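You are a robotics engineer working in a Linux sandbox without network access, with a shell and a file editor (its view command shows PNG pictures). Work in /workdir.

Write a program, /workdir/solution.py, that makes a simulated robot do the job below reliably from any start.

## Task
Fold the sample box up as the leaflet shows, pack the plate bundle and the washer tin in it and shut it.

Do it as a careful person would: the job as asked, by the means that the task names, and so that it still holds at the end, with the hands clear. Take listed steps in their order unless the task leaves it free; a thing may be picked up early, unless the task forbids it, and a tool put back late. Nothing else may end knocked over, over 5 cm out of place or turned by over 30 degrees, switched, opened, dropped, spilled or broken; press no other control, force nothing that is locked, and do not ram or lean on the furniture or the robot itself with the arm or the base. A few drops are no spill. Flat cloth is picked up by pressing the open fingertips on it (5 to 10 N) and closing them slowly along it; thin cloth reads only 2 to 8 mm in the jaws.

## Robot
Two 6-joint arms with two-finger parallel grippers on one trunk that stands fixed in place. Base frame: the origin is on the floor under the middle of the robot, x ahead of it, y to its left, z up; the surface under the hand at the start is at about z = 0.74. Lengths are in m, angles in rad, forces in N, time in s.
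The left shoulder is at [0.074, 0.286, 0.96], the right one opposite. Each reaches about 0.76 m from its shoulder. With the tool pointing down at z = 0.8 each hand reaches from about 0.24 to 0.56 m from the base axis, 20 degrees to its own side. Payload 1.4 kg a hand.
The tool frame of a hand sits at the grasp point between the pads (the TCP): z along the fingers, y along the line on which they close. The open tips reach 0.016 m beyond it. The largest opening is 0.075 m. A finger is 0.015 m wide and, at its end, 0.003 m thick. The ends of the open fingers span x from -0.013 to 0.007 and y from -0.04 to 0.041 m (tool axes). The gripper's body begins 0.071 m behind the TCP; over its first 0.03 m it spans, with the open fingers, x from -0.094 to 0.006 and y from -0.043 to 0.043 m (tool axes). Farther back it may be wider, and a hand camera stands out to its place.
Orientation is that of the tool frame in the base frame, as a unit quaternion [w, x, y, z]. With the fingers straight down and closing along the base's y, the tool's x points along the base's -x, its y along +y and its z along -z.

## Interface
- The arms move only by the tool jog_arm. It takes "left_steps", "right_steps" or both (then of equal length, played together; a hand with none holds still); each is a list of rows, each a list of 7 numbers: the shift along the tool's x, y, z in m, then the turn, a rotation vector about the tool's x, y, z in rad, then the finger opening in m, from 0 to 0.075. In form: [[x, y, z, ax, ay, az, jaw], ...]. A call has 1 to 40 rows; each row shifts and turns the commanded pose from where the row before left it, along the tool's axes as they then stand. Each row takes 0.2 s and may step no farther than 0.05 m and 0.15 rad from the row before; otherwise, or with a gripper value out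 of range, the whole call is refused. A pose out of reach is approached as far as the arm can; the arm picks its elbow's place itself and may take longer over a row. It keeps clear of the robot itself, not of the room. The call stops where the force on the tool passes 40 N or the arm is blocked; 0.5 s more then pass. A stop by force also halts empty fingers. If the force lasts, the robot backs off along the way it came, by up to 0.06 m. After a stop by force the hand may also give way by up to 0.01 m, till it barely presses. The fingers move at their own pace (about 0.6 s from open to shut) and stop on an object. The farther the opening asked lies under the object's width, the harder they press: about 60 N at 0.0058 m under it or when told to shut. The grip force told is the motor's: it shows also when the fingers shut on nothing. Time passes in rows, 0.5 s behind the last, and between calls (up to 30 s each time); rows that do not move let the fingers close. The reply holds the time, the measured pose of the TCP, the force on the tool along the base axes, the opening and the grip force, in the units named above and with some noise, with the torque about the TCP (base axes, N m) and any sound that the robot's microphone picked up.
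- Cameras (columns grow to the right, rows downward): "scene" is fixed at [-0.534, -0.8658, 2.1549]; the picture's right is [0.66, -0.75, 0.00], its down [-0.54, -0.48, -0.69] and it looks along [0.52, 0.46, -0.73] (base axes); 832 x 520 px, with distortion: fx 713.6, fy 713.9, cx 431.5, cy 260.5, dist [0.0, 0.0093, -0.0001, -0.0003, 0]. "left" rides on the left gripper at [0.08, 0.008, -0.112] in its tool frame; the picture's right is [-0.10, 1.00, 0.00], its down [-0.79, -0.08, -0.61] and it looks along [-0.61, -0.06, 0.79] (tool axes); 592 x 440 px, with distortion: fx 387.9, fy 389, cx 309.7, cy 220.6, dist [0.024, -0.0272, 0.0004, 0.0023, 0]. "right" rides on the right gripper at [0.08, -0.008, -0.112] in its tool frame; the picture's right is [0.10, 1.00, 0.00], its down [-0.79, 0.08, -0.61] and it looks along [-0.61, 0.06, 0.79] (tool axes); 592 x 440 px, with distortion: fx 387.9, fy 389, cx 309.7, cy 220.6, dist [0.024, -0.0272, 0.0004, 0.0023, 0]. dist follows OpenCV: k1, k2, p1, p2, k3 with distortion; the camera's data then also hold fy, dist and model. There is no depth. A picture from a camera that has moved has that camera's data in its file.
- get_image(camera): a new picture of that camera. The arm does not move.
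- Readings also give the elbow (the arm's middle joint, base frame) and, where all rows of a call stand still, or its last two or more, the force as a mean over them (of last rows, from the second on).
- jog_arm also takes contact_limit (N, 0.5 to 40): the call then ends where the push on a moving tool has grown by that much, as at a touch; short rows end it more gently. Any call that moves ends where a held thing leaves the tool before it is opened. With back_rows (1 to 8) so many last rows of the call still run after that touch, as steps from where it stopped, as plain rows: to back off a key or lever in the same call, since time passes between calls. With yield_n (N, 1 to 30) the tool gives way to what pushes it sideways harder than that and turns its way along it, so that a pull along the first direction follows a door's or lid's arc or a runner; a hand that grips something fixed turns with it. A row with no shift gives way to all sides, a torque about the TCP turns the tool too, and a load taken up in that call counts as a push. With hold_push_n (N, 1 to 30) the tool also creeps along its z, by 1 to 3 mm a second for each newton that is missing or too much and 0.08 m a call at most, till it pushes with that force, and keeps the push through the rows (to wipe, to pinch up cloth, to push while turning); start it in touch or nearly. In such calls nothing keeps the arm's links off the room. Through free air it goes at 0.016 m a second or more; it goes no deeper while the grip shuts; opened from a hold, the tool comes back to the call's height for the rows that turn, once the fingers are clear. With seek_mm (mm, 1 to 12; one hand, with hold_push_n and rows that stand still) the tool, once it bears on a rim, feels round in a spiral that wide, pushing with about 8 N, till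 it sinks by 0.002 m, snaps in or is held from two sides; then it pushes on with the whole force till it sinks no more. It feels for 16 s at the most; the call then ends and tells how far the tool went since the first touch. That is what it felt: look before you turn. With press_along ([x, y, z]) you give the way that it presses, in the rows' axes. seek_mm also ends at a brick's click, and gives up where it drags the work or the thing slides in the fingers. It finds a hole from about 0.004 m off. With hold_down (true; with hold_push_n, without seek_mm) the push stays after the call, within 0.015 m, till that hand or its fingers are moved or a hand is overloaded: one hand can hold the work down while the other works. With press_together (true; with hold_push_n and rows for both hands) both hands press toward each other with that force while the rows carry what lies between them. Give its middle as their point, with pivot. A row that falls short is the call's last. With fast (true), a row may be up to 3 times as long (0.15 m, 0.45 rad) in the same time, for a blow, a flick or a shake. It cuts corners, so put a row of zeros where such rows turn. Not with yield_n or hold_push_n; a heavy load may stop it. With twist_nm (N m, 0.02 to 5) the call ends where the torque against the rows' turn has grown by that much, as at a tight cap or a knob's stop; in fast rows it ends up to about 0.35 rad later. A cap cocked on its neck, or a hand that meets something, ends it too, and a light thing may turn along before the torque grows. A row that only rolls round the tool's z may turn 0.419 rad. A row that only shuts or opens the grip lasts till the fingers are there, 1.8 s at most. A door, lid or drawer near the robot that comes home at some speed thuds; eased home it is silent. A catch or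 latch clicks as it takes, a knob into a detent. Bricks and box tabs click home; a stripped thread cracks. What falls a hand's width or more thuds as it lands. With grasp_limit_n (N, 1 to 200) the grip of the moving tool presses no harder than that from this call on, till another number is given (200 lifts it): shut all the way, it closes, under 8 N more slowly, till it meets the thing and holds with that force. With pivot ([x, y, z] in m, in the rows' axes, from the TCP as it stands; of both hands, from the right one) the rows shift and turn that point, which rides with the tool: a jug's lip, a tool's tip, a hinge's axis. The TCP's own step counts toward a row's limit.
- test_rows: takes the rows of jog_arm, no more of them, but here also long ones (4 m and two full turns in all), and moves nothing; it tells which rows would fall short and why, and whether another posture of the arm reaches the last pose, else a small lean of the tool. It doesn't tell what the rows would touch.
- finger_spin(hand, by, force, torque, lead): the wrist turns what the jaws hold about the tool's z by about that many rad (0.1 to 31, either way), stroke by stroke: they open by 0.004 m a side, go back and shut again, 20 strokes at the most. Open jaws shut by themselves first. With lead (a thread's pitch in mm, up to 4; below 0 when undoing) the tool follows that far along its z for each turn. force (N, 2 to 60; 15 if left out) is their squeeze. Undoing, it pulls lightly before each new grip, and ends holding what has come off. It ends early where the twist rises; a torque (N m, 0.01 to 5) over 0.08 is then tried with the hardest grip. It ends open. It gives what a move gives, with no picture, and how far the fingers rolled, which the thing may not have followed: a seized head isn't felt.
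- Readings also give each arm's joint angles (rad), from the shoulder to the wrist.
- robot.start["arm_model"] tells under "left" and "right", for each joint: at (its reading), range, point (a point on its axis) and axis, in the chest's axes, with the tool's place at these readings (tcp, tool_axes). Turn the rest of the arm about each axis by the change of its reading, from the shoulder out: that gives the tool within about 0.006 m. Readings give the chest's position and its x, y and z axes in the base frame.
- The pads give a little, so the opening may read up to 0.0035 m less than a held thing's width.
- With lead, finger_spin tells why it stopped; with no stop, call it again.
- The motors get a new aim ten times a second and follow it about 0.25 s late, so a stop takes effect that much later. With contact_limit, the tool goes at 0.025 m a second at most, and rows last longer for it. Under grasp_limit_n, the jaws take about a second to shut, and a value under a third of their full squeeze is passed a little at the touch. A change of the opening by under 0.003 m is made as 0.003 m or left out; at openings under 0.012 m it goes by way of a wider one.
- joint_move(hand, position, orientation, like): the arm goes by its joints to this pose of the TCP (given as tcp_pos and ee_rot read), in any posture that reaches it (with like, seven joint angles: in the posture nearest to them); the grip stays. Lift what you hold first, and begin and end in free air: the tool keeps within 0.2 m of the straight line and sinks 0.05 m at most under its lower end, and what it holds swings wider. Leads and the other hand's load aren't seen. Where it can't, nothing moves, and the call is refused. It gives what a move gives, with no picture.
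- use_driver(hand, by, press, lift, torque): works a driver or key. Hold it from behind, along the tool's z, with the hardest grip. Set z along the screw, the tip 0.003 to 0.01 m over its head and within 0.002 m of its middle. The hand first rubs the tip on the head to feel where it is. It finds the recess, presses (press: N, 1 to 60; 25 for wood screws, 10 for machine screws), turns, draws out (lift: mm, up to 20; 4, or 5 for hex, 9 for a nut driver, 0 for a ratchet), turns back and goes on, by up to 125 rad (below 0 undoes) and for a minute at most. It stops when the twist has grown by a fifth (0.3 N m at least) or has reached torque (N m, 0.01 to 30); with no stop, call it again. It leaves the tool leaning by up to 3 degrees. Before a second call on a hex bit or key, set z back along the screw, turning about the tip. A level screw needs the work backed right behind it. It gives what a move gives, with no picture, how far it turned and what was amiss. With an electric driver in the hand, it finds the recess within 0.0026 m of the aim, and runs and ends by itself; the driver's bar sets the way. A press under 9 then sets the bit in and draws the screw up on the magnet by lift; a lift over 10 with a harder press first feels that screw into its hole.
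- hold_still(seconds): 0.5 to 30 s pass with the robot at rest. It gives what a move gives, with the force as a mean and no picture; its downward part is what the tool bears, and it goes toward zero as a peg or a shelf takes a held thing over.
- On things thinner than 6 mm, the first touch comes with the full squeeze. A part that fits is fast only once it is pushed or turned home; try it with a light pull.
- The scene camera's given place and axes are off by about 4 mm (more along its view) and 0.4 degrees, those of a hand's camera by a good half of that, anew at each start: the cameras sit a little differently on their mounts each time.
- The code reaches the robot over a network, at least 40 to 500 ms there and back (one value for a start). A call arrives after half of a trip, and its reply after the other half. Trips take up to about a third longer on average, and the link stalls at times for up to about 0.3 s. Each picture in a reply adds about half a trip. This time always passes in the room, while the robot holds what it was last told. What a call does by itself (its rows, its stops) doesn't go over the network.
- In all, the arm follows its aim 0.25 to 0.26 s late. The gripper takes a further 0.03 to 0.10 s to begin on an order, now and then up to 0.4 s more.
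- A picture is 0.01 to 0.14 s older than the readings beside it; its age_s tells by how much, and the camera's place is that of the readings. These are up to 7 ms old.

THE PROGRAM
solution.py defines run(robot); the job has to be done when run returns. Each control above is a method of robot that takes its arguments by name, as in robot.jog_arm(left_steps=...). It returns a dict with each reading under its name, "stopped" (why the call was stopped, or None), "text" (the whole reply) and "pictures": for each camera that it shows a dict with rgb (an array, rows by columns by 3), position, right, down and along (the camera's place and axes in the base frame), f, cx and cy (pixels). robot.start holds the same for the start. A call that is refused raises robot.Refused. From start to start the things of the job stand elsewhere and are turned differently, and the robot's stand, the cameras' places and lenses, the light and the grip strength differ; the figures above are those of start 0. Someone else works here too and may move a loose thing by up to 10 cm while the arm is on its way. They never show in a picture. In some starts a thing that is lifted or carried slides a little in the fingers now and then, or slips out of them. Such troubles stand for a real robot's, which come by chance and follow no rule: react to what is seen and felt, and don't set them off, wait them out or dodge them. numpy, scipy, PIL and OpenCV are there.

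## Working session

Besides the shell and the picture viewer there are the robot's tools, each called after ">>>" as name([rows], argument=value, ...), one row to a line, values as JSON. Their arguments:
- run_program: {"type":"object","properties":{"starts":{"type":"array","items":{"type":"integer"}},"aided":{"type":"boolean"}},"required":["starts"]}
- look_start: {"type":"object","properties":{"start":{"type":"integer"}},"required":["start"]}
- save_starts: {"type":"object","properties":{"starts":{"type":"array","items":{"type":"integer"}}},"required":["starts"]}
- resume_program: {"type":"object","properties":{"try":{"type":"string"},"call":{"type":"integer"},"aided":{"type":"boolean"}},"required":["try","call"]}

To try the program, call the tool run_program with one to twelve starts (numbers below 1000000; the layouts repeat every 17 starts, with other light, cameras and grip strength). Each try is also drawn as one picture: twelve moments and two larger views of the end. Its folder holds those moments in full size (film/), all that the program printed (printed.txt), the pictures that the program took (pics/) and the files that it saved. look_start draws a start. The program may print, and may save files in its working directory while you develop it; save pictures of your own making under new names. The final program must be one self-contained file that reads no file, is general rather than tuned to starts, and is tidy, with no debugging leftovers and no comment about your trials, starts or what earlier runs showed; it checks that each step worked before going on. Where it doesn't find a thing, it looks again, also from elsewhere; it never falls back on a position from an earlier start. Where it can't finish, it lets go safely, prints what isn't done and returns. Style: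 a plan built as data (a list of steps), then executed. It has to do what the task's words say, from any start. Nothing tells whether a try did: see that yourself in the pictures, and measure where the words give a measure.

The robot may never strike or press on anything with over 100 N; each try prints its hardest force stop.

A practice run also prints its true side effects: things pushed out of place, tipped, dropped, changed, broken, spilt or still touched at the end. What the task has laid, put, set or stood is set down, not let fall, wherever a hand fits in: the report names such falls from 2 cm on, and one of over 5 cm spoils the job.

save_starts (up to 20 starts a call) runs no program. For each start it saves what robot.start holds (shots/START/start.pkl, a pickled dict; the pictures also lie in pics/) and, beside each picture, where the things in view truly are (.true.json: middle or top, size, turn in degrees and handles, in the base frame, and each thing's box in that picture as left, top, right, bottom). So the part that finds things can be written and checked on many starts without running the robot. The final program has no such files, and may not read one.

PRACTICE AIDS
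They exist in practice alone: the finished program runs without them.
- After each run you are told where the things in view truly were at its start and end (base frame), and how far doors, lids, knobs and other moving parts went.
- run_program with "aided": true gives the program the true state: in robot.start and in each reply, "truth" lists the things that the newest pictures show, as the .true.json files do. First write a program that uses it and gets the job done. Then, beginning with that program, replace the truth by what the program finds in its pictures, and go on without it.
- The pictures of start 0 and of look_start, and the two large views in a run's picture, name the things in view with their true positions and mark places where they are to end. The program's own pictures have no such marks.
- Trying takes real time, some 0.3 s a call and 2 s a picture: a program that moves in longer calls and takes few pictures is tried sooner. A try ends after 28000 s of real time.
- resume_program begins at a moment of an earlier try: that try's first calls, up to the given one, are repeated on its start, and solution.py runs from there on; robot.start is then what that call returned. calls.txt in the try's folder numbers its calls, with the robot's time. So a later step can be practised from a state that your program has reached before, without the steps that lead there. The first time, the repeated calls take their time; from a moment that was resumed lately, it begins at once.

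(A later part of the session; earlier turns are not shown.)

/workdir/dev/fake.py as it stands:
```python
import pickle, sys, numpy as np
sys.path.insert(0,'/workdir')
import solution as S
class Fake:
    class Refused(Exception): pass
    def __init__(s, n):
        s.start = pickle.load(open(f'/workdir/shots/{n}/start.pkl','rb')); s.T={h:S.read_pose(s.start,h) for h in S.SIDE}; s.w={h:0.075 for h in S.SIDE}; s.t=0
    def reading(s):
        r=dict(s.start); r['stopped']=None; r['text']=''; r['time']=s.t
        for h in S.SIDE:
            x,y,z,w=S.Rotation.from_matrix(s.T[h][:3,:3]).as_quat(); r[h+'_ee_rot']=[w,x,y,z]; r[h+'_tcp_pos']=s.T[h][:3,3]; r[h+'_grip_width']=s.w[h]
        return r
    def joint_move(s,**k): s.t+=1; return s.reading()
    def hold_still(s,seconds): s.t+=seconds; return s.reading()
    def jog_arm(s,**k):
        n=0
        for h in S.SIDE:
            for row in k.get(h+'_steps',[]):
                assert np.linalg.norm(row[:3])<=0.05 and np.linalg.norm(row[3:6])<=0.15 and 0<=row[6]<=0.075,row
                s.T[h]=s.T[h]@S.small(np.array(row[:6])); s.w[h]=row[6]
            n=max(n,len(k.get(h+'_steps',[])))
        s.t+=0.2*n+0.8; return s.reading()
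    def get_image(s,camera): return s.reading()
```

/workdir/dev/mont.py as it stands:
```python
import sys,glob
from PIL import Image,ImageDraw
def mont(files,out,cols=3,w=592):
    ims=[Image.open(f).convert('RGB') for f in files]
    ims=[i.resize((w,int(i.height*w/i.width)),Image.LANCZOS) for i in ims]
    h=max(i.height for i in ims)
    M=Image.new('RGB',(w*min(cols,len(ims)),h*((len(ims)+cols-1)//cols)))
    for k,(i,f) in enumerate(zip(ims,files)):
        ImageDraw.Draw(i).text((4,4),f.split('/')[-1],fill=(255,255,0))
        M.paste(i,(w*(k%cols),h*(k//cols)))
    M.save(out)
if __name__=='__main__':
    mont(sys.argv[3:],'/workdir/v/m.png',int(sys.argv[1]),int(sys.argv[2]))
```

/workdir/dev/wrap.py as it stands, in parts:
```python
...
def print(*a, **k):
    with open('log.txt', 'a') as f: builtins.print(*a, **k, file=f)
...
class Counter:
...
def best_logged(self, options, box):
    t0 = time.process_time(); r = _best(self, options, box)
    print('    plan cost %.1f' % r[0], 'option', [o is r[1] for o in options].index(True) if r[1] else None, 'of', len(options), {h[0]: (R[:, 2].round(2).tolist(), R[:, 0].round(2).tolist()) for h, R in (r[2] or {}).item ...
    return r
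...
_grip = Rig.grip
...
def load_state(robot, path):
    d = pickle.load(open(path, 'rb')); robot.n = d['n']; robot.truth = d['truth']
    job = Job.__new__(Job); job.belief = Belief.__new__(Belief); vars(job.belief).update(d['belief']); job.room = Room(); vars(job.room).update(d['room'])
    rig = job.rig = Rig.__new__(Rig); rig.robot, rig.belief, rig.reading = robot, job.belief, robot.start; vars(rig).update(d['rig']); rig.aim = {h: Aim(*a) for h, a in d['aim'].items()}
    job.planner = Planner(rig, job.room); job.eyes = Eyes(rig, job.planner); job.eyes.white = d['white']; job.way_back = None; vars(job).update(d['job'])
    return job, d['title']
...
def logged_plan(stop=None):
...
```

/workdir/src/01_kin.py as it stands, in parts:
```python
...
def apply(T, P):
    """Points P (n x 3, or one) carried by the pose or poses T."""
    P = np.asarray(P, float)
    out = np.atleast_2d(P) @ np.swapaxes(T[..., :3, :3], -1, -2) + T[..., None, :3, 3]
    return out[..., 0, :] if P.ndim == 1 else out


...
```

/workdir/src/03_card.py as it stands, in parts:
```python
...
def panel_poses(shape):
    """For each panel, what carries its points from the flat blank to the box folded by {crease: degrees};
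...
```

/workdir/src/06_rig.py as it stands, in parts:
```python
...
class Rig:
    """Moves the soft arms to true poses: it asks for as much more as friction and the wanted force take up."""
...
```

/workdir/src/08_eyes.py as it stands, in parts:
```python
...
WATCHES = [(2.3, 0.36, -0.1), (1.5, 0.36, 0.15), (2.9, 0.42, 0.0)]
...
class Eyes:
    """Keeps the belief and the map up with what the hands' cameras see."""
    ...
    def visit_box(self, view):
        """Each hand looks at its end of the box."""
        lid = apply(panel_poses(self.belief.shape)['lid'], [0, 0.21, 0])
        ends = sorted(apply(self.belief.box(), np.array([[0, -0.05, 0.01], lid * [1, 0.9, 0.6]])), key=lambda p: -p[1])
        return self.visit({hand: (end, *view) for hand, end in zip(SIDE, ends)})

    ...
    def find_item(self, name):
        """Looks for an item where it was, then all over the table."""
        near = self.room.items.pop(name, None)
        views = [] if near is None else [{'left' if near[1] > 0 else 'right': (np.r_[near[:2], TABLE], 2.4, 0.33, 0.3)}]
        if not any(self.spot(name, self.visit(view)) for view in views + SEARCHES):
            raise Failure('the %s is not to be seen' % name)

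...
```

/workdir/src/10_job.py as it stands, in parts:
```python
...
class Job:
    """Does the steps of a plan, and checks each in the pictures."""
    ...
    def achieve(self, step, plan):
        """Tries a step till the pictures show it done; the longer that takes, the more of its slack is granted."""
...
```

>>> run_program(starts=[0,2,3,5,7,9,10,15], aided=true)

```text
start 0: the program ran to its end; ended at 38 s after 23 calls; force stops 0; side effects: none; picture: runs/069_start0/film.png
truly, at the start (base frame, m): sample box middle [0.324, 0.105, 0.741], turned -174.0 degrees; plate bundle middle [0.347, -0.306, 0.748], turned -33.0 degrees; sample box inside top [0.325, 0.103, 0.743], turned -174.0 degrees; washer tin middle [0.473, -0.294, 0.748], turned -116.0 degrees; sample box right side middle [0.211, 0.092, 0.741], turned to -0.0 degrees (shut 90.0, open 0.0); sample box right back ear middle [0.223, -0.015, 0.741], turned to 0.0 degrees (shut 90.0, open 0.0); sample box back wall middle [0.337, -0.003, 0.741], turned to -0.0 degrees (shut 90.0, open 0.0); sample box right lid wing middle [0.246, -0.122, 0.741], turned to 0.0 degrees (shut 90.0, open 0.0); sample box front wall middle [0.312, 0.214, 0.741], turned to -0.0 degrees (shut 90.0, open 0.0); sample box lid middle [0.348, -0.107, 0.741], turned to 0.0 degrees (shut 90.0, open 0.0); sample box left side middle [0.438, 0.118, 0.741], turned to -0.0 degrees (shut 90.0, open 0.0); sample box left back ear middle [0.45, 0.011, 0.741], turned to 0.0 degrees (shut 90.0, open 0.0); sample box wall top middle [0.309, 0.244, 0.741], turned to -0.0 degrees (shut 90.0, open 0.0); sample box inner wall middle [0.305, 0.275, 0.741], turned to 0.0 degrees (shut 90.0, open 0.0); sample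 box left lid wing middle [0.451, -0.099, 0.741], turned to 0.0 degrees (shut 90.0, open 0.0); sample box left front ear middle [0.426, 0.225, 0.741], turned to -0.0 degrees (shut 90.0, open 0.0)
truly, at the end (base frame, m): sample box middle [0.324, 0.105, 0.741], turned -174.0 degrees; plate bundle middle [0.347, -0.306, 0.748], turned -33.0 degrees; sample box inside top [0.325, 0.103, 0.743], turned -174.0 degrees; washer tin middle [0.473, -0.294, 0.748], turned -116.0 degrees; folded work shirt middle [0.39, 0.546, 0.769], turned -89.0 degrees; folded work shirt middle [0.407, 0.551, 0.749], turned -91.0 degrees; sample box inner wall middle [0.305, 0.275, 0.741], turned to 0.0 degrees (shut 90.0, open 0.0); sample box wall top middle [0.309, 0.244, 0.741], turned to -0.0 degrees (shut 90.0, open 0.0); sample box front wall middle [0.312, 0.214, 0.741], turned to -0.0 degrees (shut 90.0, open 0.0); sample box lid flap middle [0.359, -0.206, 0.741], turned to 0.0 degrees (shut 90.0, open 0.0); sample box right front ear middle [0.199, 0.199, 0.741], turned to -0.0 degrees (shut 90.0, open 0.0); sample box left front ear middle [0.426, 0.225, 0.741], turned to -0.0 degrees (shut 90.0, open 0.0); ear defenders middle [0.0, -0.85, 1.001], turned 170.0 degrees
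truly, parts that move: sample box right side turns from 90 (shut) to 0 (open) degrees: -0 at the start, -0 to -0 on the way, -0 at the end; sample box right back ear turns from 90 (shut) to 0 (open) degrees: 0 at the start, 0 to 0 on the way, 0 at the end; sample box back wall turns from 90 (shut) to 0 (open) degrees: -0 at the start, -0 to -0 on the way, -0 at the end; sample box right lid wing turns from 90 (shut) to 0 (open) degrees: 0 at the start, 0 to 0 on the way, 0 at the end; sample box front wall turns from 90 (shut) to 0 (open) degrees: -0 at the start, -0 to -0 on the way, -0 at the end; sample box lid turns from 90 (shut) to 0 (open) degrees: 0 at the start, 0 to 0 on the way, 0 at the end; sample box left side turns from 90 (shut) to 0 (open) degrees: -0 at the start, -0 to -0 on the way, -0 at the end; sample box left back ear turns from 90 (shut) to 0 (open) degrees: 0 at the start, 0 to 0 on the way, 0 at the end
END None

start 2: the program ran to its end; ended at 40 s after 21 calls; force stops 0; side effects: none; picture: runs/069_start2/film.png
truly, at the start (base frame, m): sample box middle [0.455, 0.213, 0.741], turned -158.0 degrees; plate bundle middle [0.398, -0.156, 0.748], turned -54.0 degrees; sample box inside top [0.456, 0.211, 0.743], turned -158.0 degrees; washer tin middle [0.525, -0.202, 0.748], turned -101.0 degrees; sample box right side middle [0.349, 0.171, 0.741], turned to -0.0 degrees (shut 90.0, open 0.0); sample box right front ear middle [0.31, 0.271, 0.741], turned to -0.0 degrees (shut 90.0, open 0.0); sample box front wall middle [0.415, 0.315, 0.741], turned to -0.0 degrees (shut 90.0, open 0.0); sample box wall top middle [0.404, 0.343, 0.741], turned to -0.0 degrees (shut 90.0, open 0.0); sample box right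 back ear middle [0.389, 0.071, 0.741], turned to 0.0 degrees (shut 90.0, open 0.0); sample box inner wall middle [0.392, 0.372, 0.741], turned to -0.0 degrees (shut 90.0, open 0.0); sample box back wall middle [0.495, 0.111, 0.741], turned to -0.0 degrees (shut 90.0, open 0.0); sample box left side middle [0.561, 0.255, 0.741], turned to -0.0 degrees (shut 90.0, open 0.0); sample box left front ear middle [0.522, 0.355, 0.741], turned to -0.0 degrees (shut 90.0, open 0.0); sample box right lid wing middle [0.439, -0.026, 0.741], turned to 0.0 degrees (shut 90.0, open 0.0); sample box left back ear middle [0.601, 0.155, 0.741], turned to 0.0 degrees (shut 90.0, open 0.0); sample box lid middle [0.534, 0.015, 0.741], turned to 0.0 degrees (shut 90.0, open 0.0)
truly, at the end (base frame, m): sample box middle [0.455, 0.213, 0.741], turned -158.0 degrees; plate bundle middle [0.398, -0.156, 0.748], turned -54.0 degrees; sample box inside top [0.456, 0.211, 0.743], turned -158.0 degrees; washer tin middle [0.525, -0.202, 0.748], turned -101.0 degrees; sample box inner wall middle [0.392, 0.372, 0.741], turned to -0.0 degrees (shut 90.0, open 0.0); sample box wall top middle [0.404, 0.343, 0.741], turned to -0.0 degrees (shut 90.0, open 0.0); folded work shirt middle [0.49, 0.646, 0.769], turned -89.0 degrees; sample box front wall middle [0.415, 0.315, 0.741], turned to -0.0 degrees (shut 90.0, open 0.0); sample box right front ear middle [0.31, 0.271, 0.741], turned to -0.0 degrees (shut 90.0, open 0.0); folded work shirt middle [0.507, 0.651, 0.749], turned -91.0 degrees; sample box left front ear middle [0.522, 0.355, 0.741], turned to -0.0 degrees (shut 90.0, open 0.0); sample box right side middle [0.349, 0.171, 0.741], turned to -0.0 degrees (shut 90.0, open 0.0);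 top tool cabinet drawer middle [-0.1, -0.617, 0.872], slid to 0.0 (shut 0.0, open 0.375); sample box left side middle [0.561, 0.255, 0.741], turned to -0.0 degrees (shut 90.0, open 0.0)
truly, parts that move: sample box right side turns from 90 (shut) to 0 (open) degrees: -0 at the start, -0 to -0 on the way, -0 at the end; sample box right front ear turns from 90 (shut) to 0 (open) degrees: -0 at the start, -0 to -0 on the way, -0 at the end; sample box front wall turns from 90 (shut) to 0 (open) degrees: -0 at the start, -0 to -0 on the way, -0 at the end; sample box wall top turns from 90 (shut) to 0 (open) degrees: -0 at the start, -0 to -0 on the way, -0 at the end; sample box right back ear turns from 90 (shut) to 0 (open) degrees: 0 at the start, 0 to 0 on the way, 0 at the end; sample box inner wall turns from 90 (shut) to 0 (open) degrees: -0 at the start, -0 to -0 on the way, -0 at the end; sample box back wall turns from 90 (shut) to 0 (open) degrees: -0 at the start, -0 to -0 on the way, -0 at the end; sample box left side turns from 90 (shut) to 0 (open) degrees: -0 at the start, -0 to -0 on the way, -0 at the end
END None

start 3: the program ran to its end; ended at 37 s after 21 calls; force stops 0; side effects: none; picture: runs/069_start3/film.png
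truly, at the start (base frame, m): sample box middle [0.407, -0.065, 0.741], turned 42.0 degrees; plate bundle middle [0.365, -0.323, 0.748], turned 16.0 degrees; sample box inside top [0.406, -0.063, 0.743], turned 42.0 degrees; washer tin middle [0.517, -0.332, 0.748], turned -102.0 degrees; folded work shirt middle [0.44, 0.496, 0.769], turned -89.0 degrees; folded work shirt middle [0.457, 0.501, 0.749], turned -91.0 degrees; sample box right lid wing middle [0.337, 0.165, 0.741], turned to 0.0 degrees (shut 90.0, open 0.0); sample box lid flap middle [0.196, 0.166, 0.741], turned to 0.0 degrees (shut 90.0, open 0.0); sample box lid middle [0.263, 0.093, 0.741], turned to -0.0 degrees (shut 90.0, open 0.0); sample box right back ear middle [0.419, 0.092, 0.741], turned to 0.0 degrees (shut 90.0, open 0.0); top tool cabinet drawer middle [-0.15, -0.767, 0.872], slid to 0.0 (shut 0.0, open 0.375); sample box back wall middle [0.333, 0.016, 0.741], turned to -0.0 degrees (shut 90.0, open 0.0); sample box left lid wing middle [0.185, 0.025, 0.741], turned to 0.0 degrees (shut 90.0, open 0.0); second tool cabinet drawer middle [-0.15, -0.767, 0.779], slid to 0.0 (shut 0.0, open 0.375)
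truly, at the end (base frame, m): sample box middle [0.407, -0.065, 0.741], turned 42.0 degrees; plate bundle middle [0.365, -0.323, 0.748], turned 16.0 degrees; sample box inside top [0.406, -0.063, 0.743], turned 42.0 degrees; washer tin middle [0.517, -0.332, 0.748], turned -102.0 degrees; folded work shirt middle [0.44, 0.496, 0.769], turned -89.0 degrees; sample box left front ear middle [0.396, -0.221, 0.741], turned to -0.0 degrees (shut 90.0, open 0.0); sample box right lid wing middle [0.337, 0.165, 0.741], turned to 0.0 degrees (shut 90.0, open 0.0); sample box lid flap middle [0.196, 0.166, 0.741], turned to 0.0 degrees (shut 90.0, open 0.0); sample box left side middle [0.323, -0.142, 0.741], turned to 0.0 degrees (shut 90.0, open 0.0)
truly, parts that move: sample box right lid wing turns from 90 (shut) to 0 (open) degrees: 0 at the start, 0 to 0 on the way, 0 at the end; sample box lid flap turns from 90 (shut) to 0 (open) degrees: 0 at the start, 0 to 0 on the way, 0 at the end; sample box lid turns from 90 (shut) to 0 (open) degrees: -0 at the start, -0 to -0 on the way, -0 at the end; sample box right back ear turns from 90 (shut) to 0 (open) degrees: 0 at the start, 0 to 0 on the way, 0 at the end; top tool cabinet drawer slides from 0 (shut) to 375 (open) mm: 0 at the start, 0 to 0 on the way, 0 at the end; sample box back wall turns from 90 (shut) to 0 (open) degrees: -0 at the start, -0 to -0 on the way, -0 at the end; sample box left lid wing turns from 90 (shut) to 0 (open) degrees: 0 at the start, 0 to 0 on the way, 0 at the end; second tool cabinet drawer slides from 0 (shut) to 375 (open) mm: 0 at the start, 0 to 0 on the way, 0 at the end
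END None

start 5: the program ran to its end; ended at 38 s after 22 calls; force stops 0; side effects: none; picture: runs/069_start5/film.png
truly, at the start (base frame, m): sample box middle [0.5, 0.2, 0.741], turned 161.0 degrees; plate bundle middle [0.408, -0.218, 0.748], turned 44.0 degrees; sample box inside top [0.499, 0.198, 0.743], turned 161.0 degrees; washer tin middle [0.5, -0.203, 0.748], turned -92.0 degrees; sample box right back ear middle [0.357, 0.135, 0.741], turned to 0.0 degrees (shut 90.0, open 0.0); sample box right side middle [0.392, 0.236, 0.741], turned to -0.0 degrees (shut 90.0, open 0.0); sample box back wall middle [0.465, 0.096, 0.741], turned to -0.0 degrees (shut 90.0, open 0.0); sample box right lid wing middle [0.332, 0.028, 0.741], turned to 0.0 degrees (shut 90.0, open 0.0); sample box right front ear middle [0.427, 0.338, 0.741], turned to -0.0 degrees (shut 90.0, open 0.0); sample box lid middle [0.431, -0.002, 0.741], turned to 0.0 degrees (shut 90.0, open 0.0); sample box front wall middle [0.535, 0.303, 0.741], turned to -0.0 degrees (shut 90.0, open 0.0); sample box left back ear middle [0.573, 0.061, 0.741], turned to 0.0 degrees (shut 90.0, open 0.0); sample box wall top middle [0.545, 0.332, 0.741], turned to -0.0 degrees (shut 90.0, open 0.0); sample box left side middle [0.608, 0.163, 0.741], turned to -0.0 degrees (shut 90.0, open 0.0); ear defenders middle [0.1, -0.8, 1.001], turned 170.0 degrees; sample box inner wall middle [0.555, 0.361, 0.741], turned to 0.0 degrees (shut 90.0, open 0.0)
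truly, at the end (base frame, m): sample box middle [0.5, 0.2, 0.741], turned 161.0 degrees; plate bundle middle [0.408, -0.218, 0.748], turned 44.0 degrees; sample box inside top [0.499, 0.198, 0.743], turned 161.0 degrees; washer tin middle [0.5, -0.203, 0.748], turned -92.0 degrees; folded work shirt middle [0.489, 0.596, 0.769], turned -89.0 degrees; ear defenders middle [0.1, -0.8, 1.001], turned 170.0 degrees; sample box right front ear middle [0.427, 0.338, 0.741], turned to -0.0 degrees (shut 90.0, open 0.0); folded work shirt middle [0.506, 0.601, 0.749], turned -91.0 degrees; sample box right side middle [0.392, 0.236, 0.741], turned to -0.0 degrees (shut 90.0, open 0.0); sample box inner wall middle [0.555, 0.361, 0.741], turned to 0.0 degrees (shut 90.0, open 0.0); sample box wall top middle [0.545, 0.332, 0.741], turned to -0.0 degrees (shut 90.0, open 0.0); sample box front wall middle [0.535, 0.303, 0.741], turned to -0.0 degrees (shut 90.0, open 0.0); top tool cabinet drawer middle [-0.1, -0.667, 0.872], slid to 0.0 (shut 0.0, open 0.375); sample box right back ear middle [0.357, 0.135, 0.741], turned to 0.0 degrees (shut 90.0, open 0.0)
truly, parts that move: sample box right back ear turns from 90 (shut) to 0 (open) degrees: 0 at the start, 0 to 0 on the way, 0 at the end; sample box right side turns from 90 (shut) to 0 (open) degrees: -0 at the start, -0 to -0 on the way, -0 at the end; sample box back wall turns from 90 (shut) to 0 (open) degrees: -0 at the start, -0 to -0 on the way, -0 at the end; sample box right lid wing turns from 90 (shut) to 0 (open) degrees: 0 at the start, 0 to 0 on the way, 0 at the end; sample box right front ear turns from 90 (shut) to 0 (open) degrees: -0 at the start, -0 to -0 on the way, -0 at the end; sample box lid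 turns from 90 (shut) to 0 (open) degrees: 0 at the start, 0 to 0 on the way, 0 at the end; sample box front wall turns from 90 (shut) to 0 (open) degrees: -0 at the start, -0 to -0 on the way, -0 at the end; sample box left back ear turns from 90 (shut) to 0 (open) degrees: 0 at the start, 0 to 0 on the way, 0 at the end
END None

start 7: the program ran to its end; ended at 39 s after 21 calls; force stops 0; side effects: none; picture: runs/069_start7/film.png
truly, at the start (base frame, m): sample box middle [0.271, 0.124, 0.741], turned -152.0 degrees; plate bundle middle [0.288, -0.235, 0.748], turned -9.0 degrees; sample box inside top [0.272, 0.122, 0.743], turned -152.0 degrees; washer tin middle [0.407, -0.251, 0.748], turned -107.0 degrees; sample box right lid wing middle [0.282, -0.116, 0.741], turned to 0.0 degrees (shut 90.0, open 0.0); sample box lid middle [0.371, -0.064, 0.741], turned to 0.0 degrees (shut 90.0, open 0.0); sample box lid flap middle [0.418, -0.152, 0.741], turned to 0.0 degrees (shut 90.0, open 0.0); sample box left side middle [0.372, 0.178, 0.741], turned to -0.0 degrees (shut 90.0, open 0.0); sample box back wall middle [0.322, 0.027, 0.741], turned to -0.0 degrees (shut 90.0, open 0.0); sample box right back ear middle [0.221, -0.025, 0.741], turned to 0.0 degrees (shut 90.0, open 0.0); sample box front wall middle [0.219, 0.22, 0.741], turned to -0.0 degrees (shut 90.0, open 0.0); sample box left back ear middle [0.422, 0.083, 0.741], turned to 0.0 degrees (shut 90.0, open 0.0); sample box left front ear middle [0.321, 0.272, 0.741], turned to -0.0 degrees (shut 90.0, open 0.0); sample box right side middle [0.17, 0.07, 0.741], turned to -0.0 degrees (shut 90.0, open 0.0); sample box wall top middle [0.205, 0.248, 0.741], turned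 to -0.0 degrees (shut 90.0, open 0.0); sample box inner wall middle [0.191, 0.274, 0.741], turned to -0.0 degrees (shut 90.0, open 0.0)
truly, at the end (base frame, m): sample box middle [0.271, 0.124, 0.741], turned -152.0 degrees; plate bundle middle [0.288, -0.235, 0.748], turned -9.0 degrees; sample box inside top [0.272, 0.122, 0.743], turned -152.0 degrees; washer tin middle [0.407, -0.251, 0.748], turned -107.0 degrees; sample box left front ear middle [0.321, 0.272, 0.741], turned to -0.0 degrees (shut 90.0, open 0.0); sample box inner wall middle [0.191, 0.274, 0.741], turned to -0.0 degrees (shut 90.0, open 0.0); sample box wall top middle [0.205, 0.248, 0.741], turned to -0.0 degrees (shut 90.0, open 0.0); sample box front wall middle [0.219, 0.22, 0.741], turned to -0.0 degrees (shut 90.0, open 0.0); sample box left side middle [0.372, 0.178, 0.741], turned to -0.0 degrees (shut 90.0, open 0.0); sample box right front ear middle [0.12, 0.165, 0.741], turned to -0.0 degrees (shut 90.0, open 0.0)
truly, parts that move: sample box right lid wing turns from 90 (shut) to 0 (open) degrees: 0 at the start, 0 to 0 on the way, 0 at the end; sample box lid turns from 90 (shut) to 0 (open) degrees: 0 at the start, 0 to 0 on the way, 0 at the end; sample box lid flap turns from 90 (shut) to 0 (open) degrees: 0 at the start, 0 to 0 on the way, 0 at the end; sample box left side turns from 90 (shut) to 0 (open) degrees: -0 at the start, -0 to -0 on the way, -0 at the end; sample box back wall turns from 90 (shut) to 0 (open) degrees: -0 at the start, -0 to -0 on the way, -0 at the end; sample box right back ear turns from 90 (shut) to 0 (open) degrees: 0 at the start, 0 to 0 on the way, 0 at the end; sample box front wall turns from 90 (shut) to 0 (open) degrees: -0 at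 the start, -0 to -0 on the way, -0 at the end; sample box left back ear turns from 90 (shut) to 0 (open) degrees: 0 at the start, 0 to 0 on the way, 0 at the end
END None

start 9: the program ran to its end; ended at 54 s after 26 calls; force stops 0; side effects: none; picture: runs/069_start9/film.png
truly, at the start (base frame, m): sample box middle [0.492, 0.219, 0.741], turned 170.0 degrees; plate bundle middle [0.5, -0.188, 0.748], turned -80.0 degrees; sample box inside top [0.492, 0.217, 0.743], turned 170.0 degrees; washer tin middle [0.625, -0.223, 0.748], turned -94.0 degrees; sample box right front ear middle [0.398, 0.344, 0.741], turned to -0.0 degrees (shut 90.0, open 0.0); folded work shirt middle [0.54, 0.646, 0.769], turned -89.0 degrees; folded work shirt middle [0.557, 0.651, 0.749], turned -91.0 degrees; sample box inner wall middle [0.521, 0.387, 0.741], turned to 0.0 degrees (shut 90.0, open 0.0); sample box wall top middle [0.516, 0.357, 0.741], turned to -0.0 degrees (shut 90.0, open 0.0); sample box front wall middle [0.511, 0.327, 0.741], turned to -0.0 degrees (shut 90.0, open 0.0); sample box right side middle [0.38, 0.238, 0.741], turned to -0.0 degrees (shut 90.0, open 0.0); sample box left front ear middle [0.623, 0.306, 0.741], turned to -0.0 degrees (shut 90.0, open 0.0)
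truly, at the end (base frame, m): sample box middle [0.492, 0.219, 0.741], turned 170.0 degrees; plate bundle middle [0.5, -0.188, 0.748], turned -80.0 degrees; sample box inside top [0.492, 0.217, 0.743], turned 170.0 degrees; washer tin middle [0.625, -0.223, 0.748], turned -94.0 degrees; sample box right front ear middle [0.398, 0.344, 0.741], turned to -0.0 degrees (shut 90.0, open 0.0); sample box inner wall middle [0.521, 0.387, 0.741], turned to 0.0 degrees (shut 90.0, open 0.0); folded work shirt middle [0.54, 0.646, 0.769], turned -89.0 degrees; top tool cabinet drawer middle [-0.05, -0.617, 0.872], slid to 0.0 (shut 0.0, open 0.375); sample box wall top middle [0.516, 0.357, 0.741], turned to -0.0 degrees (shut 90.0, open 0.0); sample box right side middle [0.38, 0.238, 0.741], turned to -0.0 degrees (shut 90.0, open 0.0); sample box front wall middle [0.511, 0.327, 0.741], turned to -0.0 degrees (shut 90.0, open 0.0); folded work shirt middle [0.557, 0.651, 0.749], turned -91.0 degrees
truly, parts that move: sample box right front ear turns from 90 (shut) to 0 (open) degrees: -0 at the start, -0 to -0 on the way, -0 at the end; sample box inner wall turns from 90 (shut) to 0 (open) degrees: 0 at the start, 0 to 0 on the way, 0 at the end; sample box wall top turns from 90 (shut) to 0 (open) degrees: -0 at the start, -0 to -0 on the way, -0 at the end; sample box front wall turns from 90 (shut) to 0 (open) degrees: -0 at the start, -0 to -0 on the way, -0 at the end; sample box right side turns from 90 (shut) to 0 (open) degrees: -0 at the start, -0 to -0 on the way, -0 at the end; sample box left front ear turns from 90 (shut) to 0 (open) degrees: -0 at the start, -0 to -0 on the way, -0 at the end; sample box right back ear turns from 90 (shut) to 0 (open)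 degrees: 0 at the start, 0 to 0 on the way, 0 at the end; sample box right lid wing turns from 90 (shut) to 0 (open) degrees: 0 at the start, 0 to 0 on the way, 0 at the end
END None

start 10: the program ran to its end; ended at 39 s after 21 calls; force stops 0; side effects: none; picture: runs/069_start10/film.png
truly, at the start (base frame, m): sample box middle [0.502, 0.142, 0.741], turned 145.0 degrees; plate bundle middle [0.371, -0.331, 0.748], turned 156.0 degrees; sample box inside top [0.501, 0.141, 0.743], turned 145.0 degrees; washer tin middle [0.507, -0.264, 0.748], turned -81.0 degrees; ear defenders middle [0.1, -0.85, 1.001], turned 170.0 degrees; folded work shirt middle [0.49, 0.546, 0.769], turned -89.0 degrees; sample box right front ear middle [0.471, 0.296, 0.741], turned to -0.0 degrees (shut 90.0, open 0.0); folded work shirt middle [0.507, 0.551, 0.749], turned -91.0 degrees; sample box right side middle [0.408, 0.208, 0.741], turned to -0.0 degrees (shut 90.0, open 0.0); sample box right back ear middle [0.346, 0.12, 0.741], turned to 0.0 degrees (shut 90.0, open 0.0); sample box front wall middle [0.565, 0.232, 0.741], turned to -0.0 degrees (shut 90.0, open 0.0); sample box wall top middle [0.583, 0.257, 0.741], turned to -0.0 degrees (shut 90.0, open 0.0); top tool cabinet drawer middle [-0.1, -0.717, 0.872], slid to 0.0 (shut 0.0, open 0.375); safety goggles middle [-0.1, -0.75, 0.997], turned -170.0 degrees; sample box inner wall middle [0.6, 0.282, 0.741], turned to -0.0 degrees (shut 90.0, open 0.0)
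truly, at the end (base frame, m): sample box middle [0.502, 0.142, 0.741], turned 145.0 degrees; plate bundle middle [0.371, -0.331, 0.748], turned 156.0 degrees; sample box inside top [0.501, 0.141, 0.743], turned 145.0 degrees; washer tin middle [0.507, -0.264, 0.748], turned -81.0 degrees; folded work shirt middle [0.49, 0.546, 0.769], turned -89.0 degrees; folded work shirt middle [0.507, 0.551, 0.749], turned -91.0 degrees; ear defenders middle [0.1, -0.85, 1.001], turned 170.0 degrees; sample box right front ear middle [0.471, 0.296, 0.741], turned to -0.0 degrees (shut 90.0, open 0.0); sample box right side middle [0.408, 0.208, 0.741], turned to -0.0 degrees (shut 90.0, open 0.0); safety goggles middle [-0.1, -0.75, 0.997], turned -170.0 degrees
truly, parts that move: sample box right front ear turns from 90 (shut) to 0 (open) degrees: -0 at the start, -0 to -0 on the way, -0 at the end; sample box right side turns from 90 (shut) to 0 (open) degrees: -0 at the start, -0 to -0 on the way, -0 at the end; sample box right back ear turns from 90 (shut) to 0 (open) degrees: 0 at the start, 0 to 0 on the way, 0 at the end; sample box front wall turns from 90 (shut) to 0 (open) degrees: -0 at the start, -0 to -0 on the way, -0 at the end; sample box wall top turns from 90 (shut) to 0 (open) degrees: -0 at the start, -0 to -0 on the way, -0 at the end; top tool cabinet drawer slides from 0 (shut) to 375 (open) mm: 0 at the start, 0 to 0 on the way, 0 at the end; sample box inner wall turns from 90 (shut) to 0 (open) degrees: -0 at the start, -0 to -0 on the way, -0 at the end; sample box lid flap turns from 90 (shut) to 0 (open) degrees: 0 at the start, 0 to 0 on the way, 0 at the end
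END None

start 15: the program ran to its end; ended at 40 s after 21 calls; force stops 0; side effects: none; picture: runs/069_start15/film.png
truly, at the start (base frame, m): sample box middle [0.326, 0.072, 0.741], turned -3.0 degrees; plate bundle middle [0.261, -0.228, 0.748], turned -57.0 degrees; sample box inside top [0.326, 0.074, 0.743], turned -3.0 degrees; washer tin middle [0.406, -0.211, 0.748], turned -77.0 degrees; sample box back wall middle [0.332, 0.181, 0.741], turned to -0.0 degrees (shut 90.0, open 0.0); sample box left side middle [0.212, 0.079, 0.741], turned to -0.0 degrees (shut 90.0, open 0.0); sample box right side middle [0.44, 0.065, 0.741], turned to -0.0 degrees (shut 90.0, open 0.0); sample box front wall middle [0.32, -0.037, 0.741], turned to -0.0 degrees (shut 90.0, open 0.0); sample box inner wall middle [0.316, -0.098, 0.741], turned to 0.0 degrees (shut 90.0, open 0.0); sample box left back ear middle [0.218, 0.186, 0.741], turned to 0.0 degrees (shut 90.0, open 0.0); sample box wall top middle [0.318, -0.068, 0.741], turned to -0.0 degrees (shut 90.0, open 0.0); sample box right back ear middle [0.446, 0.173, 0.741], turned to 0.0 degrees (shut 90.0, open 0.0); sample box left front ear middle [0.206, -0.029, 0.741], turned to -0.0 degrees (shut 90.0, open 0.0); sample box right front ear middle [0.433, -0.042, 0.741], turned to -0.0 degrees (shut 90.0, open 0.0); sample box lid middle [0.338, 0.285, 0.741], turned to 0.0 degrees (shut 90.0, open 0.0); folding leaflet middle [0.588, 0.147, 0.873], turned -96.0 degrees
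truly, at the end (base frame, m): sample box middle [0.326, 0.072, 0.741], turned -3.0 degrees; plate bundle middle [0.261, -0.228, 0.748], turned -57.0 degrees; sample box inside top [0.326, 0.074, 0.743], turned -3.0 degrees; washer tin middle [0.406, -0.211, 0.748], turned -77.0 degrees; folded work shirt middle [0.34, 0.646, 0.769], turned -89.0 degrees; sample box lid flap middle [0.344, 0.384, 0.741], turned to 0.0 degrees (shut 90.0, open 0.0); sample box left lid wing middle [0.235, 0.294, 0.741], turned to 0.0 degrees (shut 90.0, open 0.0); sample box lid middle [0.338, 0.285, 0.741], turned to 0.0 degrees (shut 90.0, open 0.0); sample box right lid wing middle [0.442, 0.282, 0.741], turned to 0.0 degrees (shut 90.0, open 0.0); sample box left back ear middle [0.218, 0.186, 0.741], turned to 0.0 degrees (shut 90.0, open 0.0); sample box back wall middle [0.332, 0.181, 0.741], turned to -0.0 degrees (shut 90.0, open 0.0); sample box right back ear middle [0.446, 0.173, 0.741], turned to 0.0 degrees (shut 90.0, open 0.0)
truly, parts that move: sample box back wall turns from 90 (shut) to 0 (open) degrees: -0 at the start, -0 to -0 on the way, -0 at the end; sample box left side turns from 90 (shut) to 0 (open) degrees: -0 at the start, -0 to -0 on the way, -0 at the end; sample box right side turns from 90 (shut) to 0 (open) degrees: -0 at the start, -0 to -0 on the way, -0 at the end; sample box front wall turns from 90 (shut) to 0 (open) degrees: -0 at the start, -0 to -0 on the way, -0 at the end; sample box inner wall turns from 90 (shut) to 0 (open) degrees: 0 at the start, 0 to 0 on the way, 0 at the end; sample box left back ear turns from 90 (shut) to 0 (open) degrees: 0 at the start, 0 to 0 on the way, 0 at the end; sample box wall top turns from 90 (shut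) to 0 (open) degrees: -0 at the start, -0 to -0 on the way, -0 at the end; sample box right back ear turns from 90 (shut) to 0 (open) degrees: 0 at the start, 0 to 0 on the way, 0 at the end
END None
```

```bash
cd /workdir; for s in 0 2 3 5 7 9 10 15; do echo "-- $s"; grep -v "fit #\|spot #" runs/069_start$s/log.txt | cut -c1-150 | grep -v '^ *$\|===\|END'; grep "fit #" runs/069_start$s/log.txt | tail -8 | awk '{printf "%s ", $4}'; echo; grep "spot #" runs/069_start$s/log.txt | tail -2; done; python3 dev/mont.py 8 240 $(for s in 0 2 3 5 7 9 10 15; do echo runs/069_start$s/map.png; done)
```

```text
-- 0
  #22 33s cpu7  box [334.2 101.1 185.6] err [ 9.9 -3.9 -0.9] tilt 0
edge 0.185 station [405. 120. 180.]
64/72 120/135 142/148 129/132 133/142 103/117 66/67 82/96 
    spot #22 plate bundle [ 353.2 -309.6  145.5] ([0.347, -0.306, 0.748], -33.0, 0)
    spot #22 washer tin [ 477.2 -299.3    0. ] ([0.473, -0.294, 0.748], -116.0, 0)
-- 2
  #20 35s cpu7  box [444.8 214.  201.9] err [-10.4   1.1   0.2] tilt 0
edge 0.265 station [405. 110. 180.]
70/77 NONE 132/135 159/166 132/143 91/93 81/88 90/104 
    spot #20 plate bundle [ 391.  -153.9  126.5] ([0.398, -0.156, 0.748], -54.0, 0)
    spot #20 washer tin [ 517.  -199.7    0. ] ([0.525, -0.202, 0.748], -101.0, 0)
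-- 3
  #20 33s cpu6  box [396.5 -64.1  42.2] err [-10.6   0.5  -0.2] tilt 0
edge 0.215 station [ 405. -110.    0.]
69/97 NONE 97/106 150/168 104/118 96/110 49/67 69/74 
    spot #20 plate bundle [ 356.9 -324.8   15.5] ([0.365, -0.323, 0.748], 16.0, 0)
    spot #20 washer tin [ 505.3 -342.4    0. ] ([0.517, -0.332, 0.748], -102.0, 0)
-- 5
  #21 33s cpu7  box [490.7 202.9 161.8] err [-9.3  3.2  0.5] tilt 0
edge 0.265 station [405. 110. 180.]
50/53 71/84 159/175 149/150 116/120 146/161 64/66 75/81 
    spot #21 plate bundle [ 404.7 -215.    44.2] ([0.408, -0.218, 0.748], 44.0, 0)
    spot #21 washer tin [ 495.2 -198.8    0. ] ([0.5, -0.203, 0.748], -92.0, 0)
-- 7
  #20 34s cpu6  box [275.9 124.8 208.2] err [5.2 1.  0.1] tilt 0
edge 0.140 station [400. 110. 180.]
61/94 NONE 137/175 92/109 95/119 85/89 64/100 83/94 
    spot #20 plate bundle [ 294.4 -235.6  172.2] ([0.288, -0.235, 0.748], -9.0, 0)
    spot #20 washer tin [ 412.5 -251.7    0. ] ([0.407, -0.251, 0.748], -107.0, 0)
-- 9
  #25 48s cpu7  box [489.5 222.8 170.9] err [-3.   3.7  0.4] tilt 0
edge 0.325 station [430. 110. 180.]
58/65 93/107 150/158 127/128 105/111 98/115 66/66 83/91 
    spot #25 plate bundle [ 502.  -182.8  100.8] ([0.5, -0.188, 0.748], -80.0, 0)
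    spot #25 washer tin [ 622.5 -222.7    0. ] ([0.625, -0.223, 0.748], -94.0, 0)
-- 10
  #20 34s cpu6  box [497.5 140.2 144.6] err [-3.9 -2.  -0.2] tilt 0
edge 0.270 station [405. 150. 180.]
52/52 62/69 159/177 115/124 113/118 128/142 69/77 66/68 
    spot #20 plate bundle [ 368.  -333.3  155.7] ([0.371, -0.331, 0.748], 156.0, 0)
    spot #20 washer tin [ 502.2 -266.2    0. ] ([0.507, -0.264, 0.748], -81.0, 0)
-- 15
  #20 34s cpu6  box [327.9  76.   -2.7] err [1.9 4.  0.6] tilt 0
edge 0.135 station [330. -70.   0.]
46/48 NONE 102/119 136/141 132/147 120/130 85/97 72/76 
    spot #20 plate bundle [ 268.  -227.7  125.1] ([0.261, -0.228, 0.748], -57.0, 0)
    spot #20 washer tin [ 411.9 -208.3    0. ] ([0.406, -0.211, 0.748], -77.0, 0)
```

View /workdir/v/m.png

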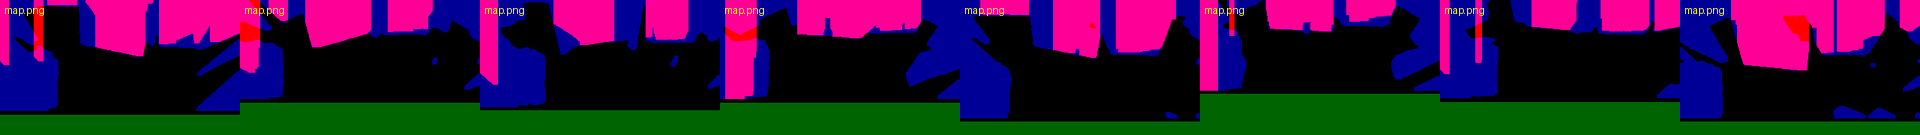

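```bash
cd /workdir; cat > dev/dry.py <<'E'
import os; os.environ['OFFLINE']='1'; os.environ['OPENBLAS_NUM_THREADS']='1'
import sys, glob, time, builtins, numpy as np
from fake import *
LOG=[]
def quiet(*a,**k): LOG.append(' '.join(str(x) for x in a))
S.print=quiet
S.Rig.move=S._move; S.Job.take_stock=S._stock
def look(self, unsure=()):
    lid = S.apply(S.panel_poses(self.belief.shape)['lid'], [0, 0.21, 0]); self.visit_box(S.WATCHES[0])
S.Eyes.look=look; S.Eyes.sight=lambda s,h: None; S.Eyes.glance=lambda *a,**k: None; S.Eyes.spot=lambda *a,**k: True
S.Job.gripping=lambda *a: True
def grip(self,hand,jaw,*a,**k):
    S._grip(self,hand,jaw,*a,**k); return 0.009
S.Rig.grip=grip
_carry=S.Job.carry
def carry(self,name,goals,height):
    _carry(self,name,goals,height)
    if height: self.room.items[name][2]=self.belief.x[2]+np.pi/2
S.Job.carry=carry
def start(path):
    n=int(path.split('start')[1].split('/')[0]); f=Fake(n%17); r=S.Counter(f); job,title=S.load_state(r,path)
    f.T=dict(job.rig.sent); f.w=dict(job.rig.jaw); job.rig.reading=f.reading(); return job,title
if __name__=='__main__':
  for run in sys.argv[1:]:
    job,title=start(sorted(glob.glob(f'/workdir/runs/{run}/state*.pkl'))[int(os.environ.get('STATE',1))]); plan=S.logged_plan(); out=[]
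    if os.environ.get('STATION'): job.choose_station()
    for step in plan[[s.title for s in plan].index(title):]:
        LOG.clear(); t=time.process_time(); t0=job.rig.robot.t; ok=job.achieve(step._replace(tries=1),plan)
        if LOG: out.append('%s%s[%s]%s'%(''.join(w[0] for w in step.title.split() if w!='the'),'' if ok else '!!!',' '.join(l.split()[2]+'/'+l.split()[4] for l in LOG if 'plan cost' in l),' '.join(l for l in LOG if l.startswith(step.title))))
        if os.environ.get('V'): print('\n'.join(LOG)); print('cpu %.1f sim %.0f'%(time.process_time()-t,job.rig.robot.t-t0))
        if not ok and not os.environ.get('GO'): break
    print(run,job.station*[1000,1000,57.3],' '.join(out),'sim %.0f calls %d cpu %.0f'%(job.rig.robot.t,job.rig.robot.n,time.process_time()),flush=True)
E
cd dev; ls ../runs/069_start5/state*; V=1 timeout 550 python3 dry.py 069_start5 2>&1 | cut -c1-220 | tail -90
```

```text
../runs/069_start5/state0002.pkl
../runs/069_start5/state0021.pkl
Traceback (most recent call last):
  File "/workdir/dev/dry.py", line 28, in <module>
    LOG.clear(); t=time.process_time(); t0=job.rig.robot.t; ok=job.achieve(step._replace(tries=1),plan)
                                                               ~~~~~~~~~~~^^^^^^^^^^^^^^^^^^^^^^^^^^^^^
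  File "/workdir/solution.py", line 1879, in achieve
    step.action(self, *step.arguments)
    ~~~~~~~~~~~^^^^^^^^^^^^^^^^^^^^^^^
  File "/workdir/solution.py", line 2054, in action
    print('=== #%d %.0fs' % (job.rig.robot.n, job.rig.robot.t), step.title, 'attempt', job.attempt); step.action(job, *a)
                                                                                                     ~~~~~~~~~~~^^^^^^^^^
  File "/workdir/solution.py", line 1820, in clear_away
    self.carry(name, [self.beside_box(np.r_[spot, room.items[name][2]]) for spot in spots], 0.0)
    ~~~~~~~~~~^^^^^^^^^^^^^^^^^^^^^^^^^^^^^^^^^^^^^^^^^^^^^^^^^^^^^^^^^^^^^^^^^^^^^^^^^^^^^^^^^^
  File "/workdir/dev/dry.py", line 17, in carry
    _carry(self,name,goals,height)
    ~~~~~~^^^^^^^^^^^^^^^^^^^^^^^^
  File "/workdir/solution.py", line 1789, in carry
    stances, keys = self.pick_up(name, goals, height)
                    ~~~~~~~~~~~~^^^^^^^^^^^^^^^^^^^^^
  File "/workdir/solution.py", line 1765, in pick_up
    start, round_one = self.beside_box(self.room.items[name]), len(ITEMS[name].turns) == 1
                                       ~~~~~~~~~~~~~~~^^^^^^
KeyError: 'plate bundle'
```

```bash
cd /workdir/dev; python3 - <<'E'
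s=open('dry.py').read()
s=s.replace("S.Job.gripping=","def find_item(self,name):\n    near=self.room.items[name]; _find(self,name); self.room.items[name]=near\n_find=S.Eyes.find_item; S.Eyes.find_item=find_item\nS.Job.gripping=")
open('dry.py','w').write(s)
E
V=1 timeout 570 python3 dry.py 069_start5 2>&1 | cut -c1-200 | tail -90
```

```text
=== #21 0s move the plate bundle aside attempt 0
    plan cost 0.0 option 0 of 20 {'r': ([-0.0, -0.0, -1.0], [0.46, 0.89, -0.0])} at [490.7 202.9] 0.0s
cpu 0.2 sim 26
=== #31 26s move the washer tin aside attempt 0
    plan cost 0.0 option 0 of 50 {'r': ([-0.28, -0.09, -0.96], [0.91, 0.3, -0.3])} at [490.7 202.9] 0.0s
cpu 0.2 sim 27
=== #41 53s slide the blank into reach attempt 0
    plan cost 0.0 option 0 of 6 {'l': ([-0.0, -0.0, -1.0], [0.52, 0.86, -0.0]), 'r': ([0.0, -0.0, -1.0], [-0.26, 0.97, -0.0])} at [490.7 202.9] 0.5s
    plan cost 0.0 option 0 of 6 {'l': ([0.0, -0.0, -1.0], [0.0, 1.0, -0.0]), 'r': ([0.0, -0.0, -1.0], [-0.26, 0.97, -0.0])} at [447.9 156.4] 0.5s
cpu 1.2 sim 31
=== #47 84s crack the far side attempt 0
    plan cost 0.3 option 2 of 4 {'r': ([0.0, -0.56, -0.83], [0.0, 0.83, -0.56]), 'l': ([0.06, 0.19, -0.98], [0.27, 0.94, 0.2])} at [405. 110.] 0.9s
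cpu 1.2 sim 41
=== #56 125s stand the far side up attempt 0
    plan cost 1.7 option 2 of 3 {'l': ([-0.06, 0.64, -0.76], [0.08, -0.76, -0.64]), 'r': ([-0.1, 0.0, -1.0], [0.99, -0.01, -0.1])} at [405. 110.] 1.1s
cpu 1.3 sim 34
=== #64 159s crack the near side attempt 0
    plan cost 0.1 option 0 of 6 {'l': ([0.0, 0.3, -0.96], [0.0, 0.96, 0.3]), 'r': ([-0.14, 0.14, -0.98], [-0.69, 0.7, 0.2])} at [405. 110.] 0.2s
cpu 0.5 sim 43
=== #73 202s stand the near side up attempt 0
    plan cost 0.4 option 0 of 3 {'l': ([0.0, 0.64, -0.76], [0.0, -0.76, -0.64]), 'r': ([-0.1, 0.0, -1.0], [0.99, -0.01, -0.1])} at [405. 110.] 0.5s
cpu 0.6 sim 34
=== #81 235s turn the far back ear in attempt 0
    plan cost 100.0 option None of 4  at [405. 110.] 0.4s
    plan cost 100.0 option None of 4  at [405. 110.] 0.4s
    plan cost 100.0 option None of 4  at [420. 110.] 0.4s
    plan cost 100.0 option None of 4  at [390. 110.] 0.4s
    plan cost 100.0 option None of 4  at [405. 150.] 0.4s
    plan cost 100.0 option None of 4  at [405.  70.] 0.4s
    plan cost 100.0 option None of 4  at [405. 110.] 0.4s
    plan cost 100.0 option None of 4  at [420. 150.] 0.4s
    plan cost 100.0 option None of 4  at [420.  70.] 0.4s
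    plan cost 100.0 option None of 4  at [390. 150.] 0.4s
    plan cost 100.0 option None of 4  at [390.  70.] 0.4s
    plan cost 100.0 option None of 4  at [420. 110.] 0.4s
    plan cost 100.0 option None of 4  at [390. 110.] 0.4s
    plan cost 100.0 option None of 4  at [390. 110.] 0.4s
    plan cost 100.0 option None of 4  at [405. 150.] 0.4s
    plan cost 100.0 option None of 4  at [405. 150.] 0.3s
    plan cost 100.0 option None of 4  at [405.  70.] 0.3s
    plan cost 100.0 option None of 4  at [420. 150.] 0.3s
    plan cost 100.0 option None of 4  at [420. 150.] 0.3s
    plan cost 100.0 option None of 4  at [420.  70.] 0.3s
    plan cost 100.0 option None of 4  at [390. 150.] 0.3s
turn the far back ear in: the hands find no room for it
cpu 7.6 sim 3
069_start5 [405. 110. 180.] mpba[0.0/0] mwta[0.0/0] sbir[0.0/0 0.0/0] cfs[0.3/2] sfsu[1.7/2] cns[0.1/0] snsu[0.4/0] tfbei!!![100.0/None 100.0/None 100.0/None 100.0/None 100.0/None 100.0/None 100.0/Non
```

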